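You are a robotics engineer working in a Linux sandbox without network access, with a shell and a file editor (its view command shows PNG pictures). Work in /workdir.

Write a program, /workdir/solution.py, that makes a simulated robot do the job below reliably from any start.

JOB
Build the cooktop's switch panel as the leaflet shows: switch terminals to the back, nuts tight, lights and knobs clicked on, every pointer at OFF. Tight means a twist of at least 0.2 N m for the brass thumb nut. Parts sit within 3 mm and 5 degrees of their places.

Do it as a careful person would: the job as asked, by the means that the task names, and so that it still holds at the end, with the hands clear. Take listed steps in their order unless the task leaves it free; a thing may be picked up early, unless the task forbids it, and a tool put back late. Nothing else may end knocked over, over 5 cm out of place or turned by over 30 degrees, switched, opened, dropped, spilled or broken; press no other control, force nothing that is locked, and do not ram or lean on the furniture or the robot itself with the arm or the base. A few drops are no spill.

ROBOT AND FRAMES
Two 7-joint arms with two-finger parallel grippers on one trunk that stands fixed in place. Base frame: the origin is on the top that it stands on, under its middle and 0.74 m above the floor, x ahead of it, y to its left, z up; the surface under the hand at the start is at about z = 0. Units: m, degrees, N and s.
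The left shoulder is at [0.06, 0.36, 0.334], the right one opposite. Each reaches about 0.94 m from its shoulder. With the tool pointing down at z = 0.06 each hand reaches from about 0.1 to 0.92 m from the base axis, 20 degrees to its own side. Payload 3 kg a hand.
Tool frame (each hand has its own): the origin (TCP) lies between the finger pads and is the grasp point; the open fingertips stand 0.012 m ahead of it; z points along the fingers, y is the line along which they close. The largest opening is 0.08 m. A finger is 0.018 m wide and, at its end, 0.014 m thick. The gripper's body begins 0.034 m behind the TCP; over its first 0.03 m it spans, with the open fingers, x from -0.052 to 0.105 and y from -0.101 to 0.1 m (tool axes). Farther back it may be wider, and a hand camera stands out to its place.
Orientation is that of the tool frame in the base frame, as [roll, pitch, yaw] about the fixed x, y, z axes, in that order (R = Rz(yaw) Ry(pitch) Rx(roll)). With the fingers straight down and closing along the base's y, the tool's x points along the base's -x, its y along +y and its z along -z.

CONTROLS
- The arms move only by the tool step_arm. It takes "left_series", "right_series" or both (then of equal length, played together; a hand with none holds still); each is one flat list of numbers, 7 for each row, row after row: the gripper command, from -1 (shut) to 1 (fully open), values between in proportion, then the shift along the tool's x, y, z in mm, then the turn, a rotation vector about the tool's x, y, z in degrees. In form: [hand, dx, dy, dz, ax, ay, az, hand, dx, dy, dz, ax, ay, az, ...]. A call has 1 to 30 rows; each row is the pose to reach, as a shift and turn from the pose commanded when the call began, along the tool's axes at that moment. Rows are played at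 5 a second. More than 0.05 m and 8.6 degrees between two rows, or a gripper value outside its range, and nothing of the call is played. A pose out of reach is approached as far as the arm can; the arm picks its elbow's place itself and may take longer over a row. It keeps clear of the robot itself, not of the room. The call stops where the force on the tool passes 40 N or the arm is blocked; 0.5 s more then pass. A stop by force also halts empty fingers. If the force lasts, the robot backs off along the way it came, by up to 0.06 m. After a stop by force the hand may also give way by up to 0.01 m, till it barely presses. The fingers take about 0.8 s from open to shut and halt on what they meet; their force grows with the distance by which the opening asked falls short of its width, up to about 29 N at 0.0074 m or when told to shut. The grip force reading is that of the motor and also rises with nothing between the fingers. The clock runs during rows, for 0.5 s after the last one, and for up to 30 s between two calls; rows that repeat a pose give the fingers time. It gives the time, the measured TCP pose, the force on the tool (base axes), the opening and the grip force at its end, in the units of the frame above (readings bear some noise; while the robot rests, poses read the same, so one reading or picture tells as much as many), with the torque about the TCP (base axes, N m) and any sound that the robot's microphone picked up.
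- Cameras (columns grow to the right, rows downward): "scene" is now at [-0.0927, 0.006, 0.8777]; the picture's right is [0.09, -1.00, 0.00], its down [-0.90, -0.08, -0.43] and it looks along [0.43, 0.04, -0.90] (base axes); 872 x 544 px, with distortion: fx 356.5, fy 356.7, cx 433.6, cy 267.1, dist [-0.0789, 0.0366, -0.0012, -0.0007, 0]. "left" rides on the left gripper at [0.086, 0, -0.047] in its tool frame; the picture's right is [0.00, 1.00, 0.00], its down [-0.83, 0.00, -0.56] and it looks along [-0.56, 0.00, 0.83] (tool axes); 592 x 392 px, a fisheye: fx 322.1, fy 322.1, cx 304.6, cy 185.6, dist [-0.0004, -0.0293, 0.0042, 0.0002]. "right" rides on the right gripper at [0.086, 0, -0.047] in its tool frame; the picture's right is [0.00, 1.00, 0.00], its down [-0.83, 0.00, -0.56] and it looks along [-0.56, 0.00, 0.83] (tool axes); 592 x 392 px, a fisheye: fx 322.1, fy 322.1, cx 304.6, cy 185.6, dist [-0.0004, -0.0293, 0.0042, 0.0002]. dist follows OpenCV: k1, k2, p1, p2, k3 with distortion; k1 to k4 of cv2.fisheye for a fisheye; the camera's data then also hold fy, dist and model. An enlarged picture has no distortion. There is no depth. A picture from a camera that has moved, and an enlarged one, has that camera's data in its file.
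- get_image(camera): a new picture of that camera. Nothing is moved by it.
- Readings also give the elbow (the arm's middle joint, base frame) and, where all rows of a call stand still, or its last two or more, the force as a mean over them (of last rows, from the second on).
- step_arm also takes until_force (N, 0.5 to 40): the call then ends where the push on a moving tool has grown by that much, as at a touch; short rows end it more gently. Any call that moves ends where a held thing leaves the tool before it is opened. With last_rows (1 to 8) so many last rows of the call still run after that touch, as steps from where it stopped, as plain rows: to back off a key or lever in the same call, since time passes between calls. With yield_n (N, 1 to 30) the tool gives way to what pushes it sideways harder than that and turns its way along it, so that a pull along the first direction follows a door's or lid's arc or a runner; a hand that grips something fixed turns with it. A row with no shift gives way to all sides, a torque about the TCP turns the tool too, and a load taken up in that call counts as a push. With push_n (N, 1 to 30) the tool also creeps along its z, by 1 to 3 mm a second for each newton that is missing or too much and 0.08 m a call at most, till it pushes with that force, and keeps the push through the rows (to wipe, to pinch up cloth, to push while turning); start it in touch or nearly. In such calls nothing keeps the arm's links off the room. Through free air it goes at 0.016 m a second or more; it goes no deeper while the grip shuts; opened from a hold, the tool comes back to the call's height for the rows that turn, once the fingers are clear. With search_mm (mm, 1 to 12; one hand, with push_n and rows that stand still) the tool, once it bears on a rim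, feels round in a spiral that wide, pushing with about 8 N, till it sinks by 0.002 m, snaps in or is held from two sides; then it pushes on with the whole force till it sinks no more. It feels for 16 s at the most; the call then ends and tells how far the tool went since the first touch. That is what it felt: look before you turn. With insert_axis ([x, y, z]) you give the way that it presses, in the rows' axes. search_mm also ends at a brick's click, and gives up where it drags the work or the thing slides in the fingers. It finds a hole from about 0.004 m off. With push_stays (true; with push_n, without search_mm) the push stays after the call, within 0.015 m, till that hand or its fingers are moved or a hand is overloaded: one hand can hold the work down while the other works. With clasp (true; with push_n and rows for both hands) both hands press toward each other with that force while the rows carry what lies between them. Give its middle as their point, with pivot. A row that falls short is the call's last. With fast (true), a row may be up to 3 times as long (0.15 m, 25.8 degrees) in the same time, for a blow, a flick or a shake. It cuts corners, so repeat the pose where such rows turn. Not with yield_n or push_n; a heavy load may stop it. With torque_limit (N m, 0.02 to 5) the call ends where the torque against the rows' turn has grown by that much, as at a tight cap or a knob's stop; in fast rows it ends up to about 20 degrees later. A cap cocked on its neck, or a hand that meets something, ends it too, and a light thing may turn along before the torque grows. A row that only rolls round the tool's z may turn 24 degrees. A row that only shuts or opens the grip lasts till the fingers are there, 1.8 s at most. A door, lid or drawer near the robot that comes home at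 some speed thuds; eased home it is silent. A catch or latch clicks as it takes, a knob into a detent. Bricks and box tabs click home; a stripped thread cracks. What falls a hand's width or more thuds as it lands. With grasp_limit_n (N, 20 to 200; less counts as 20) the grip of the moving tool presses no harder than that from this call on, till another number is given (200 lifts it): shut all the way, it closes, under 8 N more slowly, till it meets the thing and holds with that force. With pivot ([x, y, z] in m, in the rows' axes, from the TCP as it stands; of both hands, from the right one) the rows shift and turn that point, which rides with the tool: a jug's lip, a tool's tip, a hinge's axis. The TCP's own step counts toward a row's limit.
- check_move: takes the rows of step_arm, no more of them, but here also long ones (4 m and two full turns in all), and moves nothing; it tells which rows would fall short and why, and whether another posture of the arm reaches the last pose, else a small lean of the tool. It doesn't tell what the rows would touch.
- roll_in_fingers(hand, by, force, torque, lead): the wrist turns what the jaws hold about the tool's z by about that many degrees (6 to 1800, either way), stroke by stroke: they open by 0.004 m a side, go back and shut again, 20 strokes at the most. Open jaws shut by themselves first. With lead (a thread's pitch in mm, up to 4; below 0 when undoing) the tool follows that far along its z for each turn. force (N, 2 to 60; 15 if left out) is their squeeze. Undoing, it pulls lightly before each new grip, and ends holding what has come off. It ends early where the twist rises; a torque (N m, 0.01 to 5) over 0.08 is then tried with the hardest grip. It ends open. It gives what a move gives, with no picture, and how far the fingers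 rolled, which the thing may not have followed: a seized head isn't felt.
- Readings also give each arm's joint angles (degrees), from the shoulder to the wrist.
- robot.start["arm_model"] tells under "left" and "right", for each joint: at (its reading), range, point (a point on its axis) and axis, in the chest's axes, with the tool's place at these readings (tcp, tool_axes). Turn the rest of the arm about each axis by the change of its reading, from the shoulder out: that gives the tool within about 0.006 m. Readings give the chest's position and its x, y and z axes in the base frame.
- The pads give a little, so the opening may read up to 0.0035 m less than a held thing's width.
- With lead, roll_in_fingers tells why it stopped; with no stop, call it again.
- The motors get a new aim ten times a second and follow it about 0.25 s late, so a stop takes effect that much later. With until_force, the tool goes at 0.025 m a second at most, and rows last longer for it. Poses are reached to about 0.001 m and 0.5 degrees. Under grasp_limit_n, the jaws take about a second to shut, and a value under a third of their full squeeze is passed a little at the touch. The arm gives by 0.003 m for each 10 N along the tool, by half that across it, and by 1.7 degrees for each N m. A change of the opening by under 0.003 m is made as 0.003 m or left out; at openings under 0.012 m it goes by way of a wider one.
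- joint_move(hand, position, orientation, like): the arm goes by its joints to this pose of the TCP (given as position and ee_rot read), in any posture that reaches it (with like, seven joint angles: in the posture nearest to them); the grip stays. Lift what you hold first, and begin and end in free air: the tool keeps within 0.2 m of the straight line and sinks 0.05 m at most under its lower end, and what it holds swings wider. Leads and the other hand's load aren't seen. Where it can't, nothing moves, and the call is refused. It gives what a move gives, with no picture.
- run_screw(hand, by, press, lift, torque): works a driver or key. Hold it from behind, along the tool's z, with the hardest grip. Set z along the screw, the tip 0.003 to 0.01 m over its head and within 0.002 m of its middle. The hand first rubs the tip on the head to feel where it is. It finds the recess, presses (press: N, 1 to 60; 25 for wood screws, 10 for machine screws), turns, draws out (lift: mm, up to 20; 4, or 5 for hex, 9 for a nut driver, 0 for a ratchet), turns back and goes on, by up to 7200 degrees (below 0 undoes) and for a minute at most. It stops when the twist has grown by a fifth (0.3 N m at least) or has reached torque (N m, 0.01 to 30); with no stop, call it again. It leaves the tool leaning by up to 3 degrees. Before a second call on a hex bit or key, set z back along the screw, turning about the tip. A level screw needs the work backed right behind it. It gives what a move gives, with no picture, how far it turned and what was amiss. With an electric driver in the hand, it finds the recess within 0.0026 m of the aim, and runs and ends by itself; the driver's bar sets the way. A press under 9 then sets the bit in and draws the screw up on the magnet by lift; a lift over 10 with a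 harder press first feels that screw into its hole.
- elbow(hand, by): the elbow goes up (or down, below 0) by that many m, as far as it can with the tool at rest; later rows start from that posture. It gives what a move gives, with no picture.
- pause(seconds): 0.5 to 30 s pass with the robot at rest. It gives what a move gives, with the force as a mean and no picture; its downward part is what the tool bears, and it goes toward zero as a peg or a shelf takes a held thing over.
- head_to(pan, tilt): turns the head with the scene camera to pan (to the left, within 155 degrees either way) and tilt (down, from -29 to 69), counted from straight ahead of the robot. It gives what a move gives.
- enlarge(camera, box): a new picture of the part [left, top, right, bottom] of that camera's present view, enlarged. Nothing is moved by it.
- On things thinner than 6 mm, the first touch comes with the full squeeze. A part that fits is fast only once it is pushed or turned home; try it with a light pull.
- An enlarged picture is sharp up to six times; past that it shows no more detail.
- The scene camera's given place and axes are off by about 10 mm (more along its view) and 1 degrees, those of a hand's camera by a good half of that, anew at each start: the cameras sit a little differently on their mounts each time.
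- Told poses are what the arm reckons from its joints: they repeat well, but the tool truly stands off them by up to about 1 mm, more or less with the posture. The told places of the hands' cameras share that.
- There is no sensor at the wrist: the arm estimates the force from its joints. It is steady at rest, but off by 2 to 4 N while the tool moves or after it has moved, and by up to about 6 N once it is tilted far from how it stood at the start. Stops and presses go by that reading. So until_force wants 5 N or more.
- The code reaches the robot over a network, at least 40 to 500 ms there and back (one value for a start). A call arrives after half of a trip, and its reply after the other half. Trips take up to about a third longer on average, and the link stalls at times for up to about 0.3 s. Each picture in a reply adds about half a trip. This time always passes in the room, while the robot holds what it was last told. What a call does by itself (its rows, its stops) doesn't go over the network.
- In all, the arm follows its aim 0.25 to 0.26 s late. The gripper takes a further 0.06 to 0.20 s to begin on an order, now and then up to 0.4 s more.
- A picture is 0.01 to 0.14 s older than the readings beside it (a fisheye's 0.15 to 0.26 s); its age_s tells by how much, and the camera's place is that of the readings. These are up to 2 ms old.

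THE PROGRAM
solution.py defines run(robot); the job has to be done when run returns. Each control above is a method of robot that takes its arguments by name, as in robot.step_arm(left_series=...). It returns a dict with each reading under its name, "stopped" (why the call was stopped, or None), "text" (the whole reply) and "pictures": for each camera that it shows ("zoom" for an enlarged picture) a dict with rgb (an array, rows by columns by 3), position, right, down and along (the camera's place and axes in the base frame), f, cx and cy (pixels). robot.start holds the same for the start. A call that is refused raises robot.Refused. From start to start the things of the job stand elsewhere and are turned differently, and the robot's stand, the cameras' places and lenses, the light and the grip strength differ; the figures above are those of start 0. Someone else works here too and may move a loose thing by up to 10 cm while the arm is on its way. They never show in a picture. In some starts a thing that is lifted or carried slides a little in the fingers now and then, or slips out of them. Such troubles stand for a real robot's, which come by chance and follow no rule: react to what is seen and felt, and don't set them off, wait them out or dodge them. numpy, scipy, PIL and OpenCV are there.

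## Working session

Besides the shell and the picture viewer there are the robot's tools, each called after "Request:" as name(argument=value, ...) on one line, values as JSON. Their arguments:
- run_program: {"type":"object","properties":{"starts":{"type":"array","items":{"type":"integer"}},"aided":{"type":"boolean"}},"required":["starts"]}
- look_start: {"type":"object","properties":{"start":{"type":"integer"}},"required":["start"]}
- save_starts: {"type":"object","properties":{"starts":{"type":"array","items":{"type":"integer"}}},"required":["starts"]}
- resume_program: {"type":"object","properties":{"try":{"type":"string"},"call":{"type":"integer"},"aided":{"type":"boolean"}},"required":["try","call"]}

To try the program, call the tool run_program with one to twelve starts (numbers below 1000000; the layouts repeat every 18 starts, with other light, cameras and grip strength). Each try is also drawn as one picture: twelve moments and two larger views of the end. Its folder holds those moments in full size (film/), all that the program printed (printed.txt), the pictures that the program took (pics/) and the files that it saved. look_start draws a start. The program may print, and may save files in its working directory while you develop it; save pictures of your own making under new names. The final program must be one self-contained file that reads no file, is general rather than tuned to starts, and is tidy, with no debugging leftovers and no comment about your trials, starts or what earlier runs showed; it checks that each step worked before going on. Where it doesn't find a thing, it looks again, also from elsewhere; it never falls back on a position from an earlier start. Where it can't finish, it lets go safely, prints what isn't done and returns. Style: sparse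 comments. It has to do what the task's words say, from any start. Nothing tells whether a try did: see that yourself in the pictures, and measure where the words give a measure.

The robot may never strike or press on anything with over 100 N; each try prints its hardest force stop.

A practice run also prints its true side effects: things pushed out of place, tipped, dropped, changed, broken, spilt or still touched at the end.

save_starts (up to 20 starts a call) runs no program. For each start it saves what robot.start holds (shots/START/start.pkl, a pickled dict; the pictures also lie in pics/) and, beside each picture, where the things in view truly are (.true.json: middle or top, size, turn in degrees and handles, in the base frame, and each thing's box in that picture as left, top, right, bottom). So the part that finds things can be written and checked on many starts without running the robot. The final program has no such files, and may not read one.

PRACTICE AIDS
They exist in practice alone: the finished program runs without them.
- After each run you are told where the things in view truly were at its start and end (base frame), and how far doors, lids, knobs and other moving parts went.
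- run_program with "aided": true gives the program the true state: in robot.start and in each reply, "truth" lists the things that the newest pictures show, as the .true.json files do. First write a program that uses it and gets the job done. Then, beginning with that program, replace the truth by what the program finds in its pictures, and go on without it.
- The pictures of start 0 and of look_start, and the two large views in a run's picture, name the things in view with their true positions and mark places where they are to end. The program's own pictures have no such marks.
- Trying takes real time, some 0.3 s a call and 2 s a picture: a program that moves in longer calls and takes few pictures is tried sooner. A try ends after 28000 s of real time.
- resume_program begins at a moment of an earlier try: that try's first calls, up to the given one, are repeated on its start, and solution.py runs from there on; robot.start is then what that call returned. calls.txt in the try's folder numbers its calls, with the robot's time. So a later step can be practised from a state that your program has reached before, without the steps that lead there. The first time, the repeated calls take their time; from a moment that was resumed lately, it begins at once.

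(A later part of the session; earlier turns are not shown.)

View /workdir/pics/leaf_all.png

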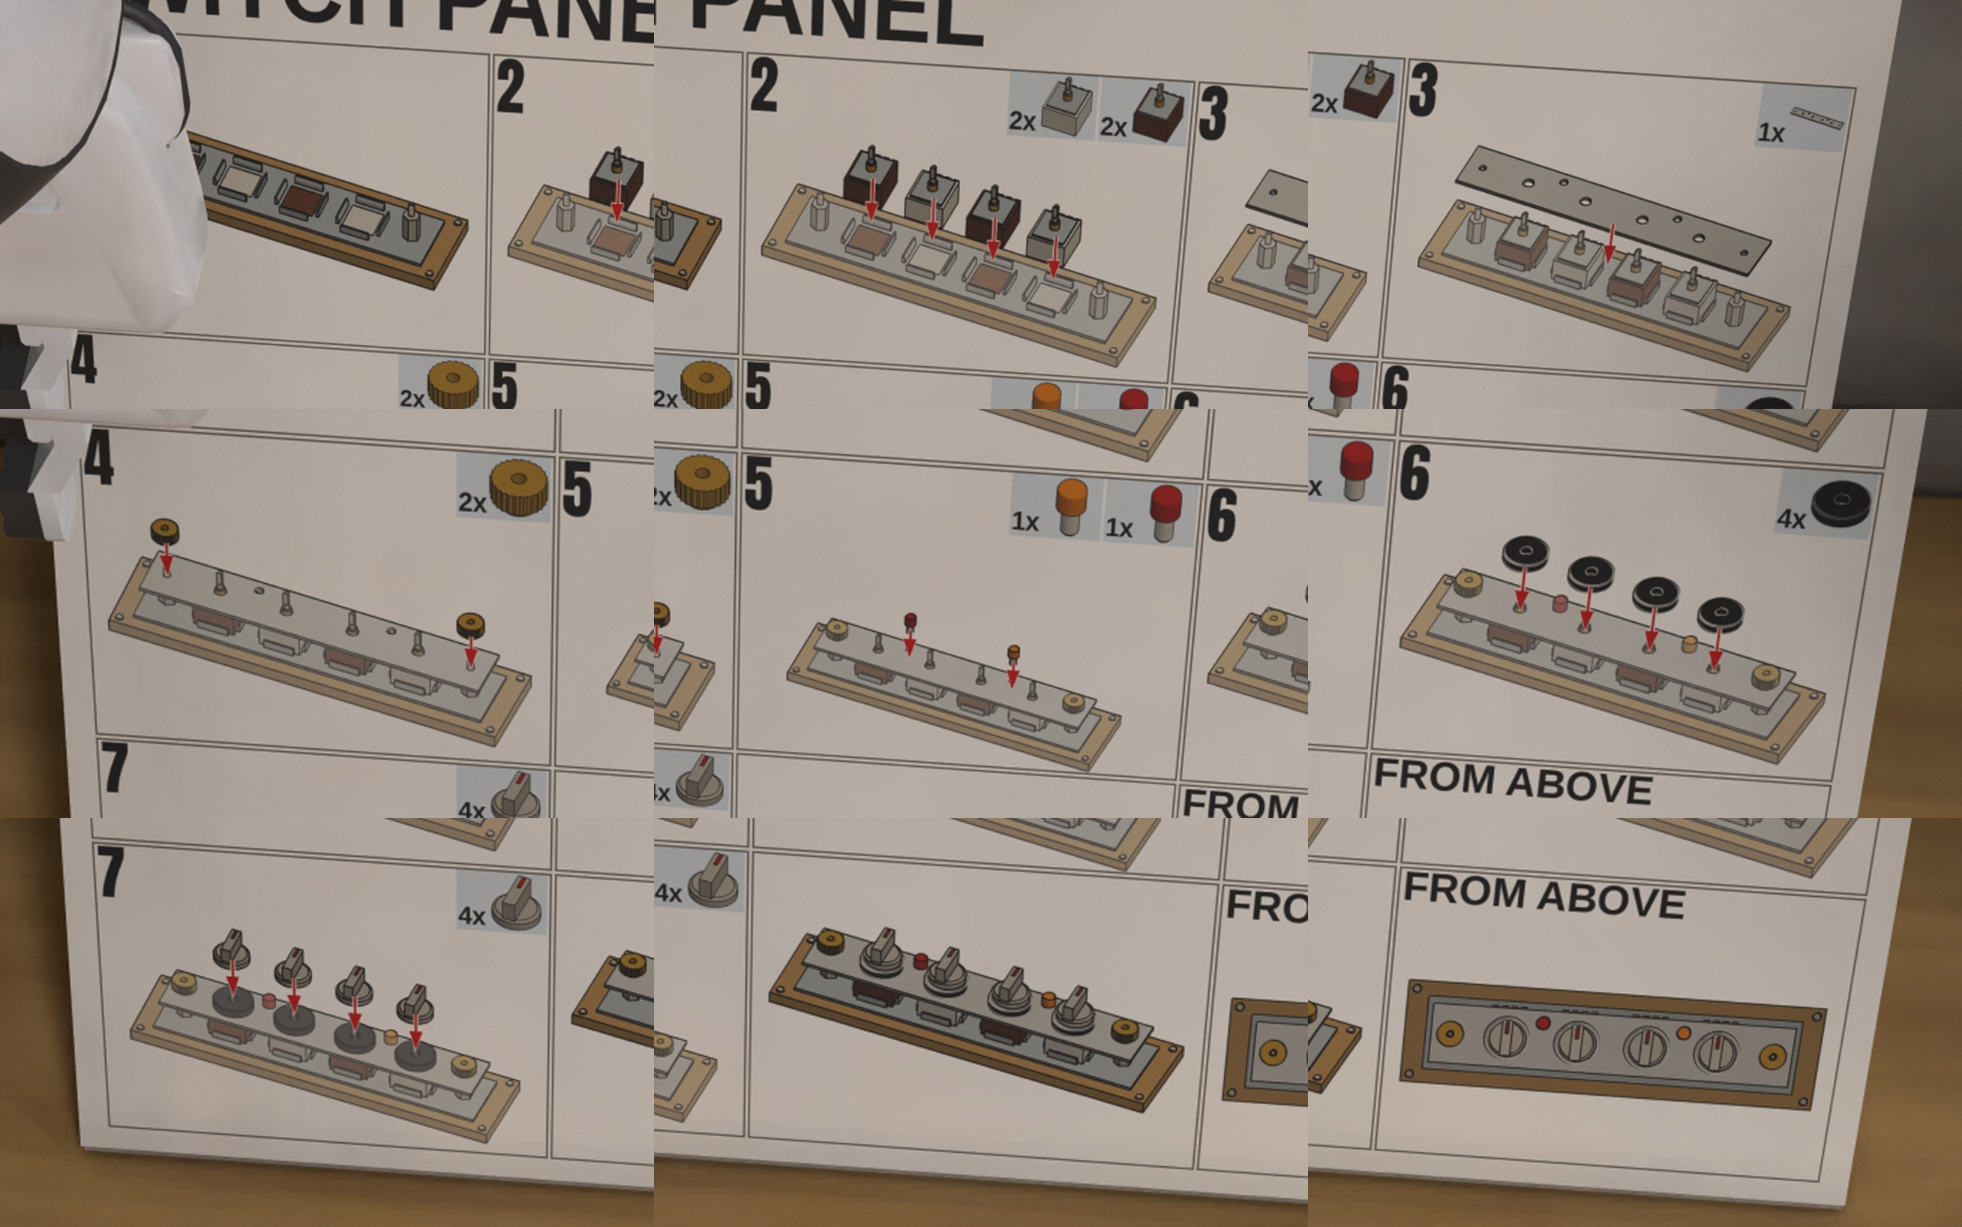

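View /workdir/pics/scenes0.png

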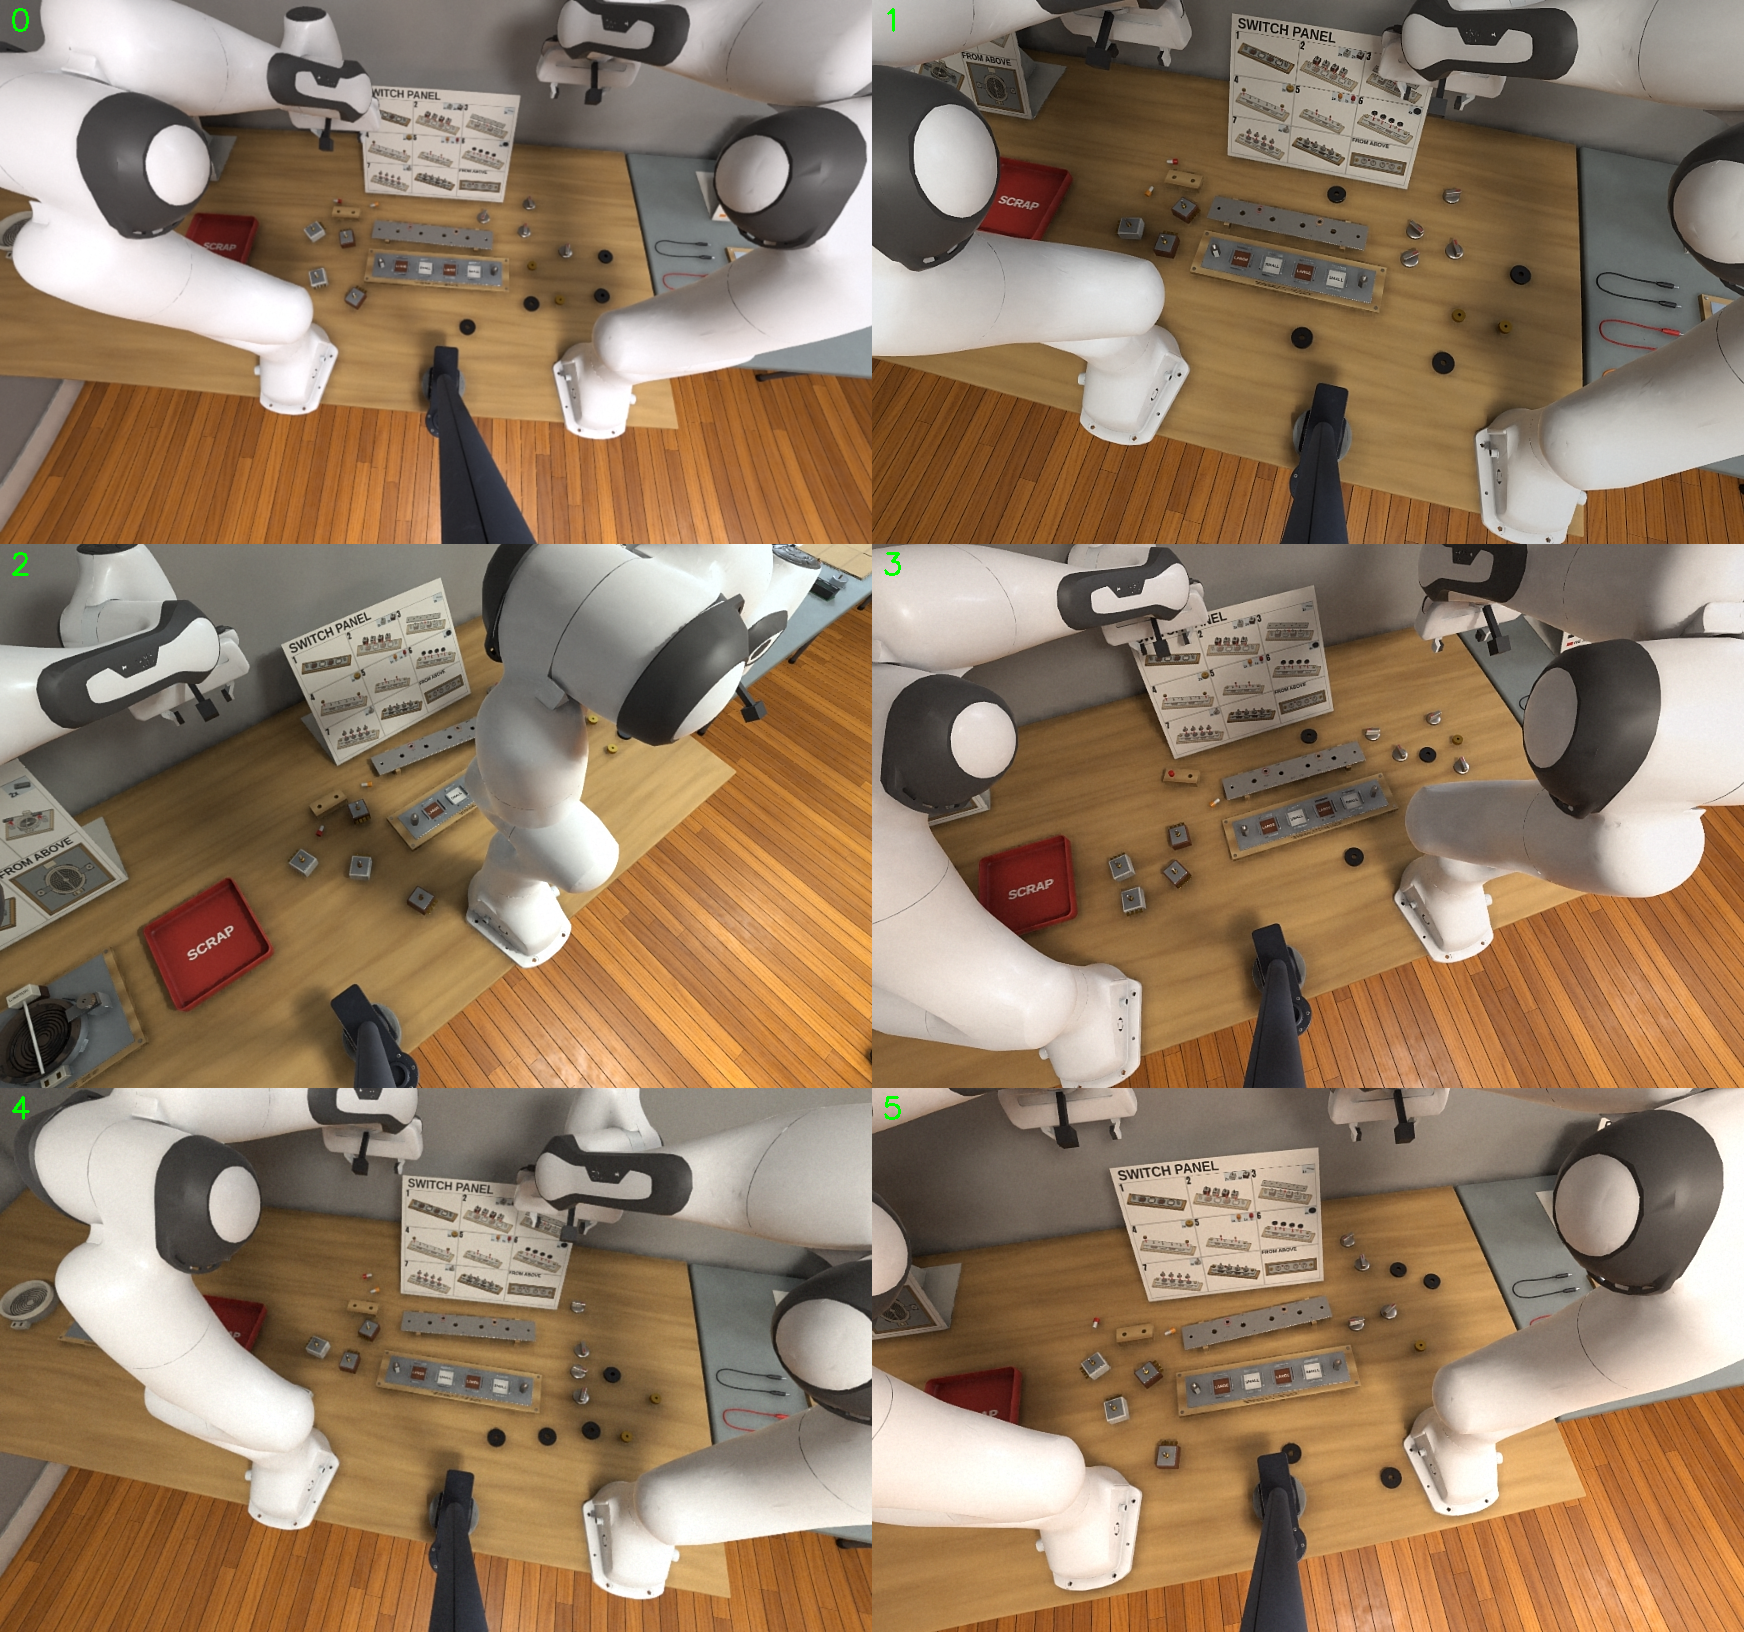

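View /workdir/pics/scenes1.png

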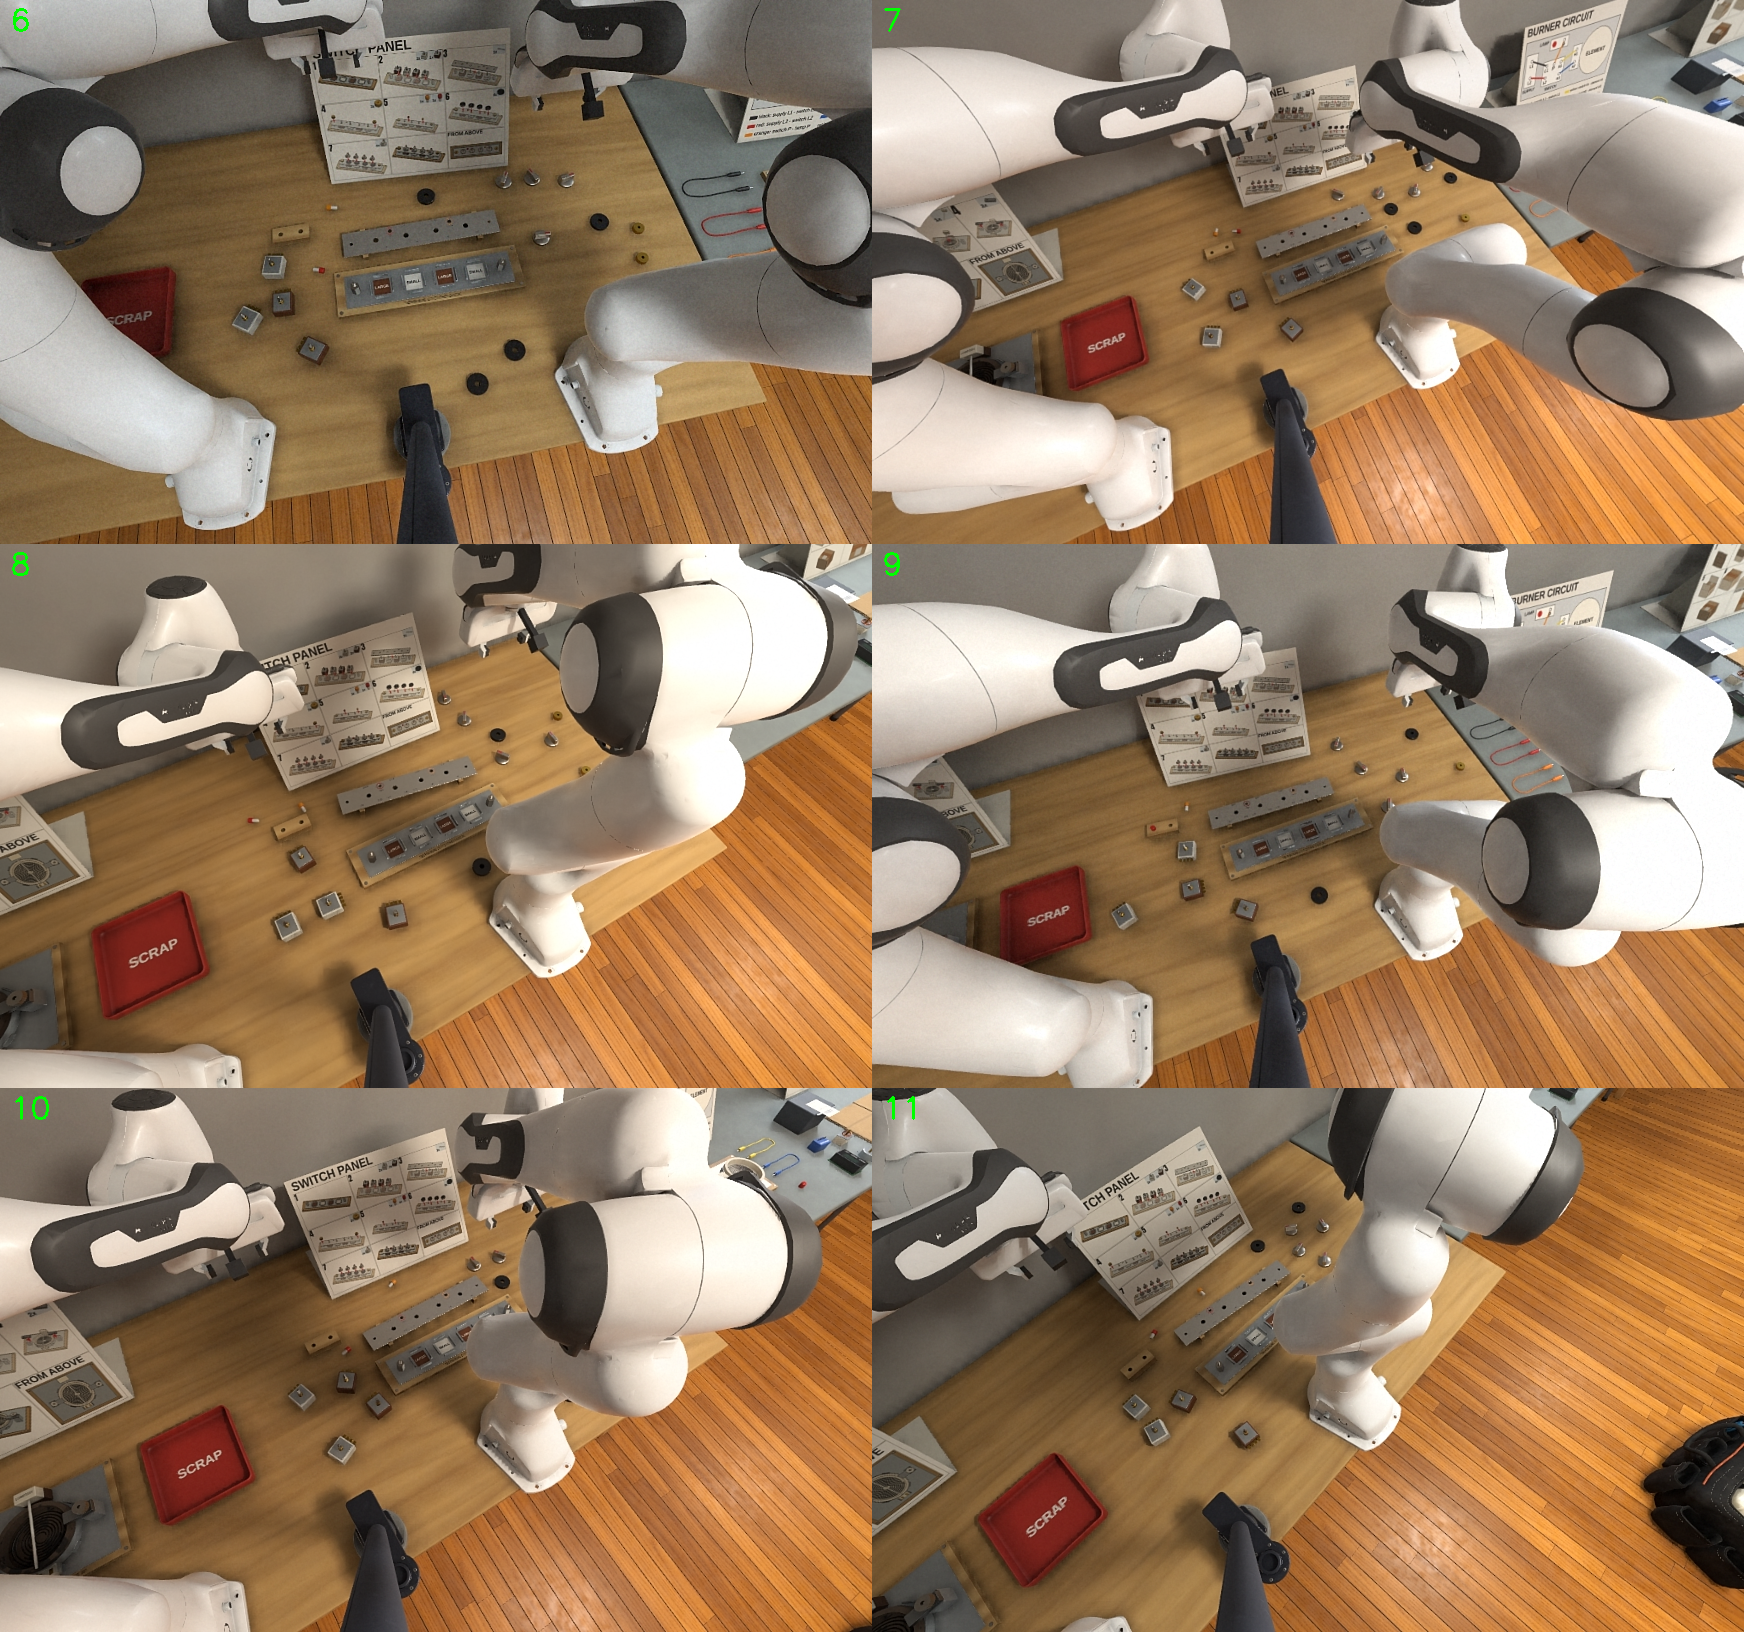

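View /workdir/pics/scenes2.png

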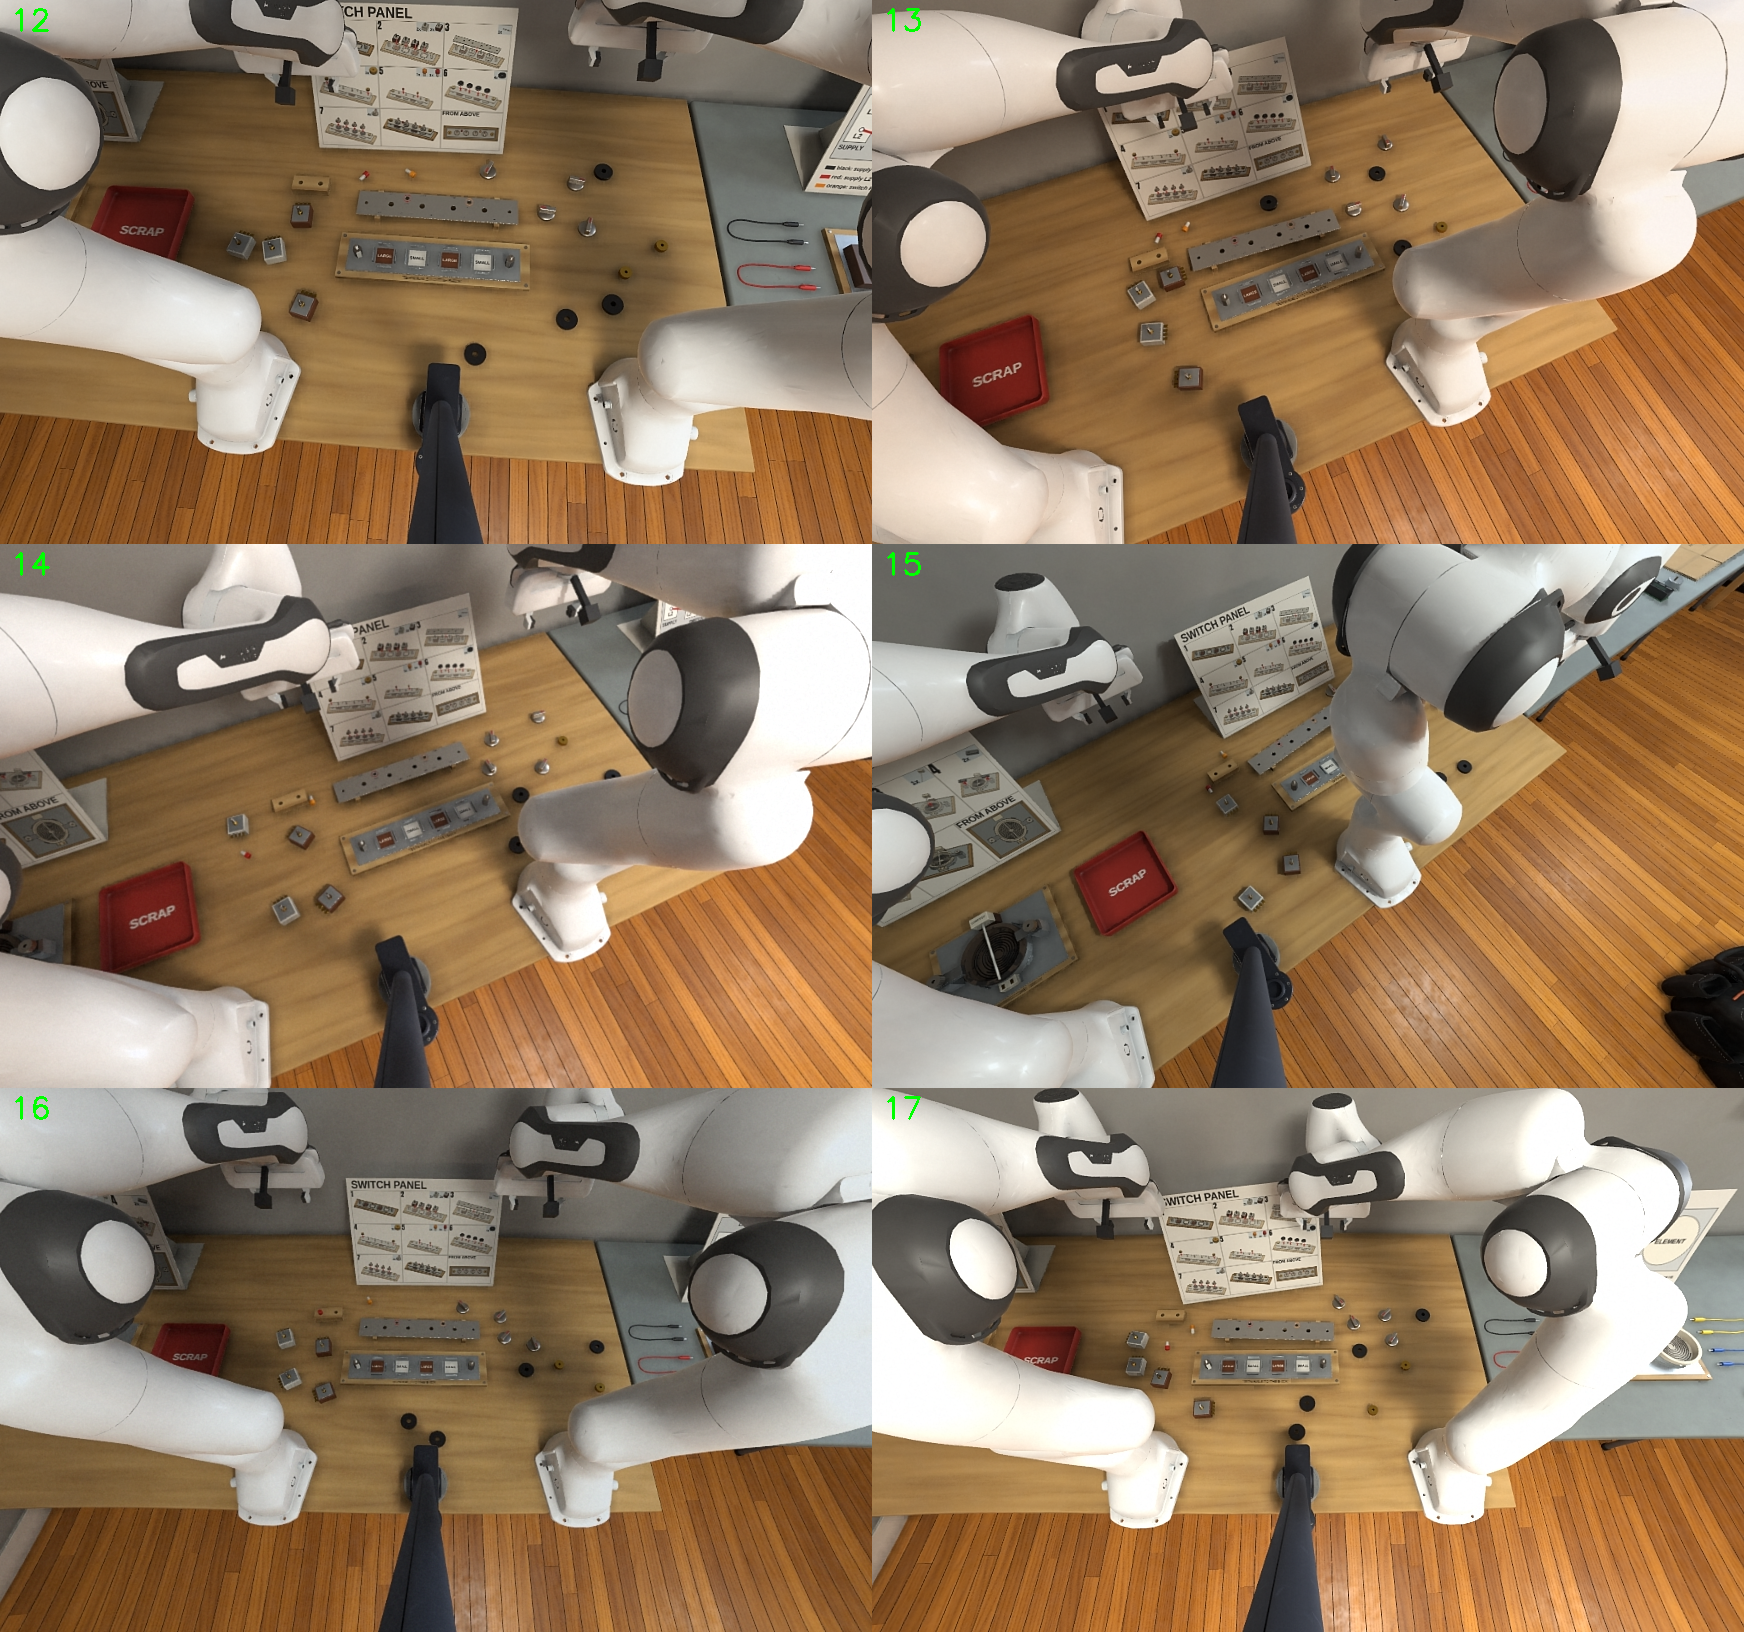

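```bash
cd /workdir && python3 -c "
import json,pickle
for s in range(18):
    st=pickle.load(open('shots/%d/start.pkl'%s,'rb'))
    p=st['pictures']['scene']
    print('==',s,st['left_position'],st['right_position'],st['head pan, tilt'],p['position'],p['f'],p['rgb'].shape,st['pictures']['left']['f'],st['pictures']['left']['rgb'].shape, st['pictures']['left'].get('model'))
    seen={}
    for c in ('scene','left','right'):
        for t in json.load(open('shots/%d/pics/000_%s.true.json'%(s,c)))['things']:
            seen[(t['name'],tuple(t['centre']))]=t
    out={}
    for k,t in sorted(seen.items()):
        out.setdefault(t['name'],[]).append('(%d %d %d y%d%s)'%(*[round(v*1000) for v in t['centre']],t['yaw'],' t%d'%t['tilt'] if t['tilt'] else ''))
    print('  '+' | '.join(n.replace(' burner','').replace('pilot ','').replace('brass thumb ','').replace('dial ','')+' '+''.join(v) for n,v in out.items()))
"
```

```text
== 0 [0.5212, 0.2861, 0.2589] [0.6, -0.2496, 0.356] [5.0, 64.7] [-0.0927  0.006   0.8777] 356.5 (544, 872, 3) 322.1 (392, 592, 3) fisheye
  nut (240 -295 8 y20)(336 -224 8 y157) | brown switch (207 241 26 y-116)(382 298 26 y-73) | burner knob (391 -324 12 y-101)(448 -207 12 y-97)(486 -88 12 y73) | plate (408 57 18 y-92) | ring (150 -53 5 y-158)(226 -220 5 y-76)(263 -414 5 y158)(385 -439 5 y-59) | orange light (504 239 6 y20 t92) | red light (509 352 7 y-89 t92) | white switch (246 351 26 y112)(397 392 26 y-135)
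== 1 [0.4756, 0.4251, 0.3443] [0.5558, -0.067, 0.2821] [12.1, 64.5] [-0.0937  0.0142  0.8779] 475.7 (544, 872, 3) 322.1 (392, 592, 3) fisheye
  nut (279 -306 8 y173)(282 -214 8 y-67) | brown switch (303 395 26 y-88)(388 382 26 y160) | burner knob (388 -103 12 y-143)(428 -193 12 y-68)(457 -106 12 y143) | plate (407 163 18 y-90) | ring (171 75 5 y140)(183 -196 5 y68)(403 -335 5 y-95)(510 76 5 y110) | orange light (423 484 7 y169 t92) | red light (513 463 6 y5 t92) | white switch (168 486 26 y-91)(320 489 26 y11)
== 2 [0.5838, -0.0587, 0.3057] [0.0688, -0.7798, 0.2946] [-36.9, 58.9] [-0.0994 -0.0455  0.885 ] 446.6 (544, 872, 3) 322.1 (392, 592, 3) fisheye
  nut (179 -842 8 y-134)(276 -875 8 y-30) | brown switch (146 -219 26 y110)(399 -228 26 y77) | burner knob (370 -720 12 y-67)(458 -815 12 y39)(514 -734 12 y-161) | plate (454 -494 18 y-100) | ring (190 -628 5 y-6)(196 -918 5 y-43)(269 -811 5 y-36)(308 -962 5 y-7) | orange light (458 -285 7 y-120 t92) | red light (415 -135 7 y127 t92) | white switch (287 -160 26 y-132)(369 -65 26 y-69)
== 3 [0.6555, 0.0345, 0.2587] [0.42, -0.4993, 0.3152] [-17.8, 63.6] [-0.0942 -0.0211  0.879 ] 426.8 (544, 872, 3) 322.1 (392, 592, 3) fisheye
  nut (211 -594 8 y-153)(381 -578 8 y-12) | brown switch (255 149 26 y119)(345 128 26 y-90) | burner knob (310 -553 12 y-97)(390 -425 12 y-87)(468 -384 12 y-15) | plate (423 -165 18 y-90) | ring (178 -222 5 y-146)(184 -421 5 y177)(367 -490 5 y-79)(513 -231 5 y11) | orange light (404 36 6 y33 t92) | red light (501 114 18 y66) | white switch (226 250 26 y89)(314 264 26 y-81)
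== 4 [0.634, 0.2797, 0.3231] [0.5467, -0.1197, 0.3041] [10.2, 62.6] [-0.0906  0.0125  0.8801] 401.6 (544, 872, 3) 322.1 (392, 592, 3) fisheye
  nut (231 -361 8 y102)(338 -434 8 y95) | brown switch (307 306 26 y-94)(395 283 26 y74) | burner knob (315 -257 12 y-101)(381 -248 12 y166)(441 -257 12 y97) | plate (454 35 18 y-85) | ring (181 -69 5 y-102)(203 -183 5 y-20)(235 -283 5 y62)(386 -333 5 y-7) | orange light (528 302 7 y-50 t92) | red light (574 335 7 y115 t92) | white switch (196 403 26 y-14)(331 401 26 y-14)
== 5 [0.63, 0.2308, 0.3571] [0.5596, -0.2898, 0.3494] [-10.4, 65.4] [-0.0946 -0.012   0.8768] 423.9 (544, 872, 3) 322.1 (392, 592, 3) fisheye
  nut (272 -366 8 y66) | brown switch (126 205 26 y-101)(310 234 26 y-147) | burner knob (356 -236 12 y3)(374 -320 12 y-146)(517 -290 12 y-96)(596 -271 12 y29) | plate (393 -13 18 y-86) | ring (3 -225 5 y-137)(88 -38 5 y-76)(439 -450 5 y-150)(486 -376 5 y-114) | orange light (409 188 7 y-62 t92) | red light (462 358 6 y-95 t92) | white switch (243 309 26 y-81)(347 357 26 y31)
== 6 [0.6184, 0.0547, 0.3134] [0.472, -0.3361, 0.2987] [-10.4, 65.0] [-0.094  -0.0122  0.8774] 459.0 (544, 872, 3) 322.1 (392, 592, 3) fisheye
  nut (272 -526 8 y-151)(345 -545 8 y-8) | brown switch (195 186 26 y-33)(305 238 26 y-92) | burner knob (363 -325 12 y177)(502 -425 12 y-167)(524 -279 12 y-120) | plate (413 -65 18 y-89) | ring (75 -119 5 y18)(127 -204 5 y84)(379 -466 5 y-70)(514 -94 5 y65) | orange light (521 122 6 y-4 t92) | red light (369 163 6 y171 t92) | white switch (281 309 26 y-124)(393 254 26 y-101)
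== 7 [0.4772, -0.0877, 0.3636] [0.3381, -0.3861, 0.3457] [-23.9, 62.5] [-0.0954 -0.0287  0.8803] 352.7 (544, 872, 3) 322.1 (392, 592, 3) fisheye
  nut (150 -613 8 y-103)(280 -688 8 y-146) | brown switch (175 -83 26 y-67)(305 13 26 y-93) | burner knob (429 -602 12 y-129)(466 -495 12 y32)(512 -378 12 y-51) | plate (416 -257 18 y-91) | ring (132 -501 5 y-86)(314 -533 5 y-127)(401 -503 5 y-104)(431 -741 5 y84) | orange light (533 8 7 y149 t92) | red light (512 -49 6 y-33 t92) | white switch (234 105 26 y-115)(381 117 26 y-58)
== 8 [0.4851, -0.0003, 0.3019] [0.4739, -0.5148, 0.3168] [-28.5, 59.0] [-0.0936 -0.036   0.8848] 430.1 (544, 872, 3) 322.1 (392, 592, 3) fisheye
  nut (272 -690 8 y-109)(456 -739 8 y-107) | brown switch (169 -105 26 y-104)(381 23 26 y-82) | burner knob (396 -674 12 y-91)(409 -525 12 y-58)(565 -503 12 y-122)(659 -494 12 y71) | plate (443 -272 18 y-98) | ring (146 -680 5 y92)(178 -319 5 y-111)(479 -557 5 y-49) | orange light (507 -22 7 y9 t92) | red light (529 92 6 y-22 t92) | white switch (250 5 26 y178)(253 101 26 y-88)
== 9 [0.4799, -0.0701, 0.3679] [0.3509, -0.4747, 0.3449] [-21.4, 61.5] [-0.0928 -0.0264  0.8816] 374.4 (544, 872, 3) 322.1 (392, 592, 3) fisheye
  nut (196 -616 8 y47)(337 -689 8 y107) | brown switch (170 19 26 y-38)(262 119 26 y175) | burner knob (297 -427 12 y-117)(372 -513 12 y-108)(545 -384 12 y53) | plate (421 -136 18 y-93) | ring (140 -157 5 y-144)(146 -525 5 y146)(220 -425 5 y79)(502 -621 5 y10) | orange light (500 84 7 y-13 t92) | red light (457 178 18 y83) | white switch (261 290 26 y-73)(363 113 26 y74)
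== 10 [0.4851, -0.0025, 0.3339] [0.3675, -0.52, 0.2877] [-31.1, 62.1] [-0.0989 -0.0369  0.8808] 423.8 (544, 872, 3) 322.1 (392, 592, 3) fisheye
  nut (132 -746 8 y26)(242 -751 8 y62) | brown switch (252 -124 26 y-79)(340 -92 26 y-125) | burner knob (336 -775 12 y175)(379 -651 12 y-107)(472 -617 12 y-57)(483 -541 12 y-92) | plate (410 -349 18 y-88) | ring (155 -850 5 y82)(304 -676 5 y94)(396 -574 5 y66) | orange light (541 -317 6 y15 t92) | red light (417 -124 7 y-74 t92) | white switch (199 -14 26 y-153)(359 15 26 y-70)
== 11 [0.539, -0.0908, 0.344] [0.1932, -0.7588, 0.2615] [-47.4, 62.7] [-0.1123 -0.0518  0.8801] 398.5 (544, 872, 3) 322.1 (392, 592, 3) fisheye
  nut (92 -725 8 y173)(331 -809 8 y150) | brown switch (138 -142 26 y84)(312 -98 26 y-69) | burner knob (340 -635 12 y-143)(419 -615 12 y-165)(428 -729 12 y-113) | plate (422 -370 18 y-96) | ring (205 -721 5 y80)(268 -800 5 y111)(519 -549 5 y-105)(537 -742 5 y96) | orange light (514 -333 7 y-7 t92) | red light (508 -163 7 y-67 t92) | white switch (299 -11 26 y-104)(382 -14 26 y-86)
== 12 [0.514, 0.2755, 0.2593] [0.5152, -0.2504, 0.3479] [4.6, 65.8] [-0.0944  0.0053  0.8763] 472.1 (544, 872, 3) 322.1 (392, 592, 3) fisheye
  nut (304 -355 8 y109)(371 -438 8 y92) | brown switch (188 278 26 y-103)(388 321 26 y-86) | burner knob (404 -284 12 y-103)(436 -198 12 y-5)(532 -70 12 y67) | plate (423 35 18 y-90) | ring (117 -57 5 y-133)(199 -233 5 y170)(236 -326 5 y49)(553 -331 5 y-111) | orange light (514 102 7 y-122 t92) | red light (498 204 7 y-31 t92) | white switch (303 364 26 y-72)(309 433 26 y-103)
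== 13 [0.5797, -0.0546, 0.2713] [0.4796, -0.4706, 0.301] [-21.8, 62.5] [-0.0943 -0.0263  0.8804] 448.5 (544, 872, 3) 322.1 (392, 592, 3) fisheye
  nut (300 -529 8 y-134) | brown switch (177 105 26 y-18)(401 76 26 y-178) | burner knob (395 -473 12 y-128)(425 -362 12 y178)(534 -355 12 y-107)(580 -524 12 y84) | plate (418 -140 18 y-93) | ring (178 -376 5 y-135)(287 -421 5 y-85)(500 -462 5 y-162)(516 -183 5 y85) | orange light (523 17 7 y136 t92) | red light (517 86 6 y46 t92) | white switch (291 144 26 y163)(391 152 26 y-75)
== 14 [0.4849, -0.0178, 0.3269] [0.458, -0.4904, 0.368] [-22.9, 62.4] [-0.0946 -0.0276  0.8805] 412.6 (544, 872, 3) 322.1 (392, 592, 3) fisheye
  nut (180 -593 8 y142)(395 -586 8 y72) | brown switch (216 92 26 y29)(387 115 26 y-49) | burner knob (345 -496 12 y-143)(392 -371 12 y-87)(472 -416 12 y-108) | plate (462 -165 18 y-90) | ring (144 -494 5 y23)(181 -342 5 y-91)(252 -649 5 y25)(295 -409 5 y87) | orange light (475 67 6 y-100 t92) | red light (396 244 6 y-60 t92) | white switch (234 185 26 y-79)(467 247 26 y83)
== 15 [0.5923, -0.0141, 0.2599] [0.0689, -0.7798, 0.3591] [-36.5, 61.8] [-0.1023 -0.0427  0.8811] 367.7 (544, 872, 3) 322.1 (392, 592, 3) fisheye
  nut (295 -855 8 y-127)(409 -809 8 y-98) | brown switch (136 -187 26 y-120)(253 -206 26 y-125) | burner knob (376 -863 12 y161)(424 -678 12 y110)(529 -615 12 y83) | plate (436 -427 18 y-84) | ring (80 -545 5 y179)(84 -753 5 y88)(98 -663 5 y-138)(516 -683 5 y-63) | orange light (516 -214 7 y-174 t92) | red light (437 -126 7 y1 t92) | white switch (114 -61 26 y103)(359 -140 26 y93)
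== 16 [0.57, 0.3251, 0.3386] [0.5533, -0.2369, 0.3415] [0.9, 63.1] [-0.0902  0.001   0.8796] 355.3 (544, 872, 3) 322.1 (392, 592, 3) fisheye
  nut (249 -466 8 y-70)(316 -363 8 y-150) | brown switch (225 269 26 y24)(363 289 26 y-81) | burner knob (402 -218 12 y-132)(472 -211 12 y47)(502 -102 12 y-52) | plate (421 23 18 y-91) | ring (110 -27 5 y41)(156 45 5 y20)(302 -271 5 y-40)(377 -485 5 y103) | orange light (524 177 7 y-154 t92) | red light (467 310 18 y95) | white switch (261 367 26 y30)(389 401 26 y-68)
== 17 [0.5445, 0.3932, 0.2837] [0.5558, -0.0639, 0.2664] [-1.5, 64.3] [-0.092  -0.0019  0.8782] 363.3 (544, 872, 3) 322.1 (392, 592, 3) fisheye
  nut (179 -191 8 y122)(304 -291 8 y57) | brown switch (185 236 26 y-176)(272 360 26 y-97) | burner knob (386 -264 12 y56)(438 -160 12 y-70)(510 -121 12 y124) | plate (412 69 18 y-92) | ring (127 2 5 y-139)(201 -24 5 y100)(352 -171 5 y166)(468 -366 5 y-171) | orange light (422 298 7 y12 t92) | red light (370 363 7 y-167 t92) | white switch (309 435 26 y-92)(387 451 26 y-10)
```

```bash
mkdir -p /workdir/dev && cd /workdir && cat > dev/lib0.py <<'EOF'
import numpy as np, cv2, pickle, time
from scipy.spatial.transform import Rotation as Rot
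def rz(a): return Rot.from_euler('z',a,degrees=True).as_matrix()
def ry(a): return Rot.from_euler('y',a,degrees=True).as_matrix()
def rx(a): return Rot.from_euler('x',a,degrees=True).as_matrix()
DOWN=np.diag([-1.,1,-1])
class B:
    def __init__(s,robot):
        s.r=robot; s.last=robot.start; s.g={h:s.last[h+'_finger_gap']/0.04-1 if s.last[h+'_gripper_force']<5 else -1 for h in('left','right')}; s.log=[]
    def pose(s,h):
        return np.array(s.last[h+'_position']), Rot.from_euler('xyz',s.last[h+'_ee_rot'],degrees=True).as_matrix()
    def do(s,name,show=False,**k):
        t=time.time(); r=getattr(s.r,name)(**k)
        if 'left_position' in r: s.last=r
        if show: print(name,'%.1fs'%(time.time()-t),r['text'],list(r.get('pictures',{})))
        return r
    def rows(s,h,p,R=None,g=None,v=0.04,w=8,n=None):
        p0,R0=s.pose(h)
        if R is None:R=R0
        if g is not None: s.g[h]=g
        d=R0.T@(np.array(p)-p0); a=Rot.from_matrix(R0.T@R).as_rotvec(degrees=True)
        n=n or int(max(1,np.ceil(np.linalg.norm(d)/v),np.ceil(np.linalg.norm(a)/w)))
        return [float(x) for i in range(1,n+1) for x in [np.clip(s.g[h],-1,1),*(d*1000*i/n),*(a*i/n)]]
    def go(s,h,p,R=None,g=None,v=0.04,w=8,show=False,n=None,**k):
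        r=s.do('step_arm',show,**{h+'_series':s.rows(h,p,R,g,v,w,n)},**k)
        p1,R1=s.pose(h)
        print('go',h,np.round(p,4),'err',np.round((p1-p)*1000,1),'rot',None if R is None else np.round(Rot.from_matrix(R1@R.T).as_rotvec(degrees=True),2),'F',r[h+'_ft_force'],'gap',r[h+'_finger_gap'],r['stopped'],'t',r['clock'])
        return r
    def pic(s,name,cam,box=None):
        t=time.time()
        r=s.r.enlarge(camera=cam,box=box) if box is not None else s.r.get_image(camera=cam)
        p=r['pictures']['zoom' if box is not None else cam]
        cv2.imwrite(name+'.png',p['rgb'][:,:,::-1])
        pickle.dump((p,{k:v for k,v in s.last.items() if k!='pictures'},r.get('truth')),open(name+'.pkl','wb'))
        print('pic',name,p['rgb'].shape,p['f'],'%.1fs'%(time.time()-t))
        return p
EOF
cat > solution.py <<'EOF'
import sys,os; sys.path.insert(0,'/workdir/dev')
from lib0 import *
def run(robot):
    print(os.getcwd(), [a for a in dir(robot) if not a.startswith('_')])
    b=B(robot)
    b.go('left',[0.33,0.30,0.15],DOWN,show=True)
    print(b.last.keys())
    b.pic('a0','left')
    b.go('left',[0.39,0.298,0.075],DOWN)
    b.pic('a1','left')
    b.pic('a1z','left',[230,100,380,250])
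    b.go('left',[0.32,0.17,0.10],DOWN)
    b.pic('a2','left')
    b.pic('a2z','left',[200,80,400,230])
    b.go('left',[0.32,0.17,0.12],rz(180)@DOWN,show=True)
    b.pic('a3','left')
    b.pic('a3z','left',[200,80,400,230])
    print(b.do('check_move',True,left_series=[1,0,0,-50,0,0,0]))
    b.do('head_to',True,pan=0,tilt=65)
EOF
```

```text
(no output)
```

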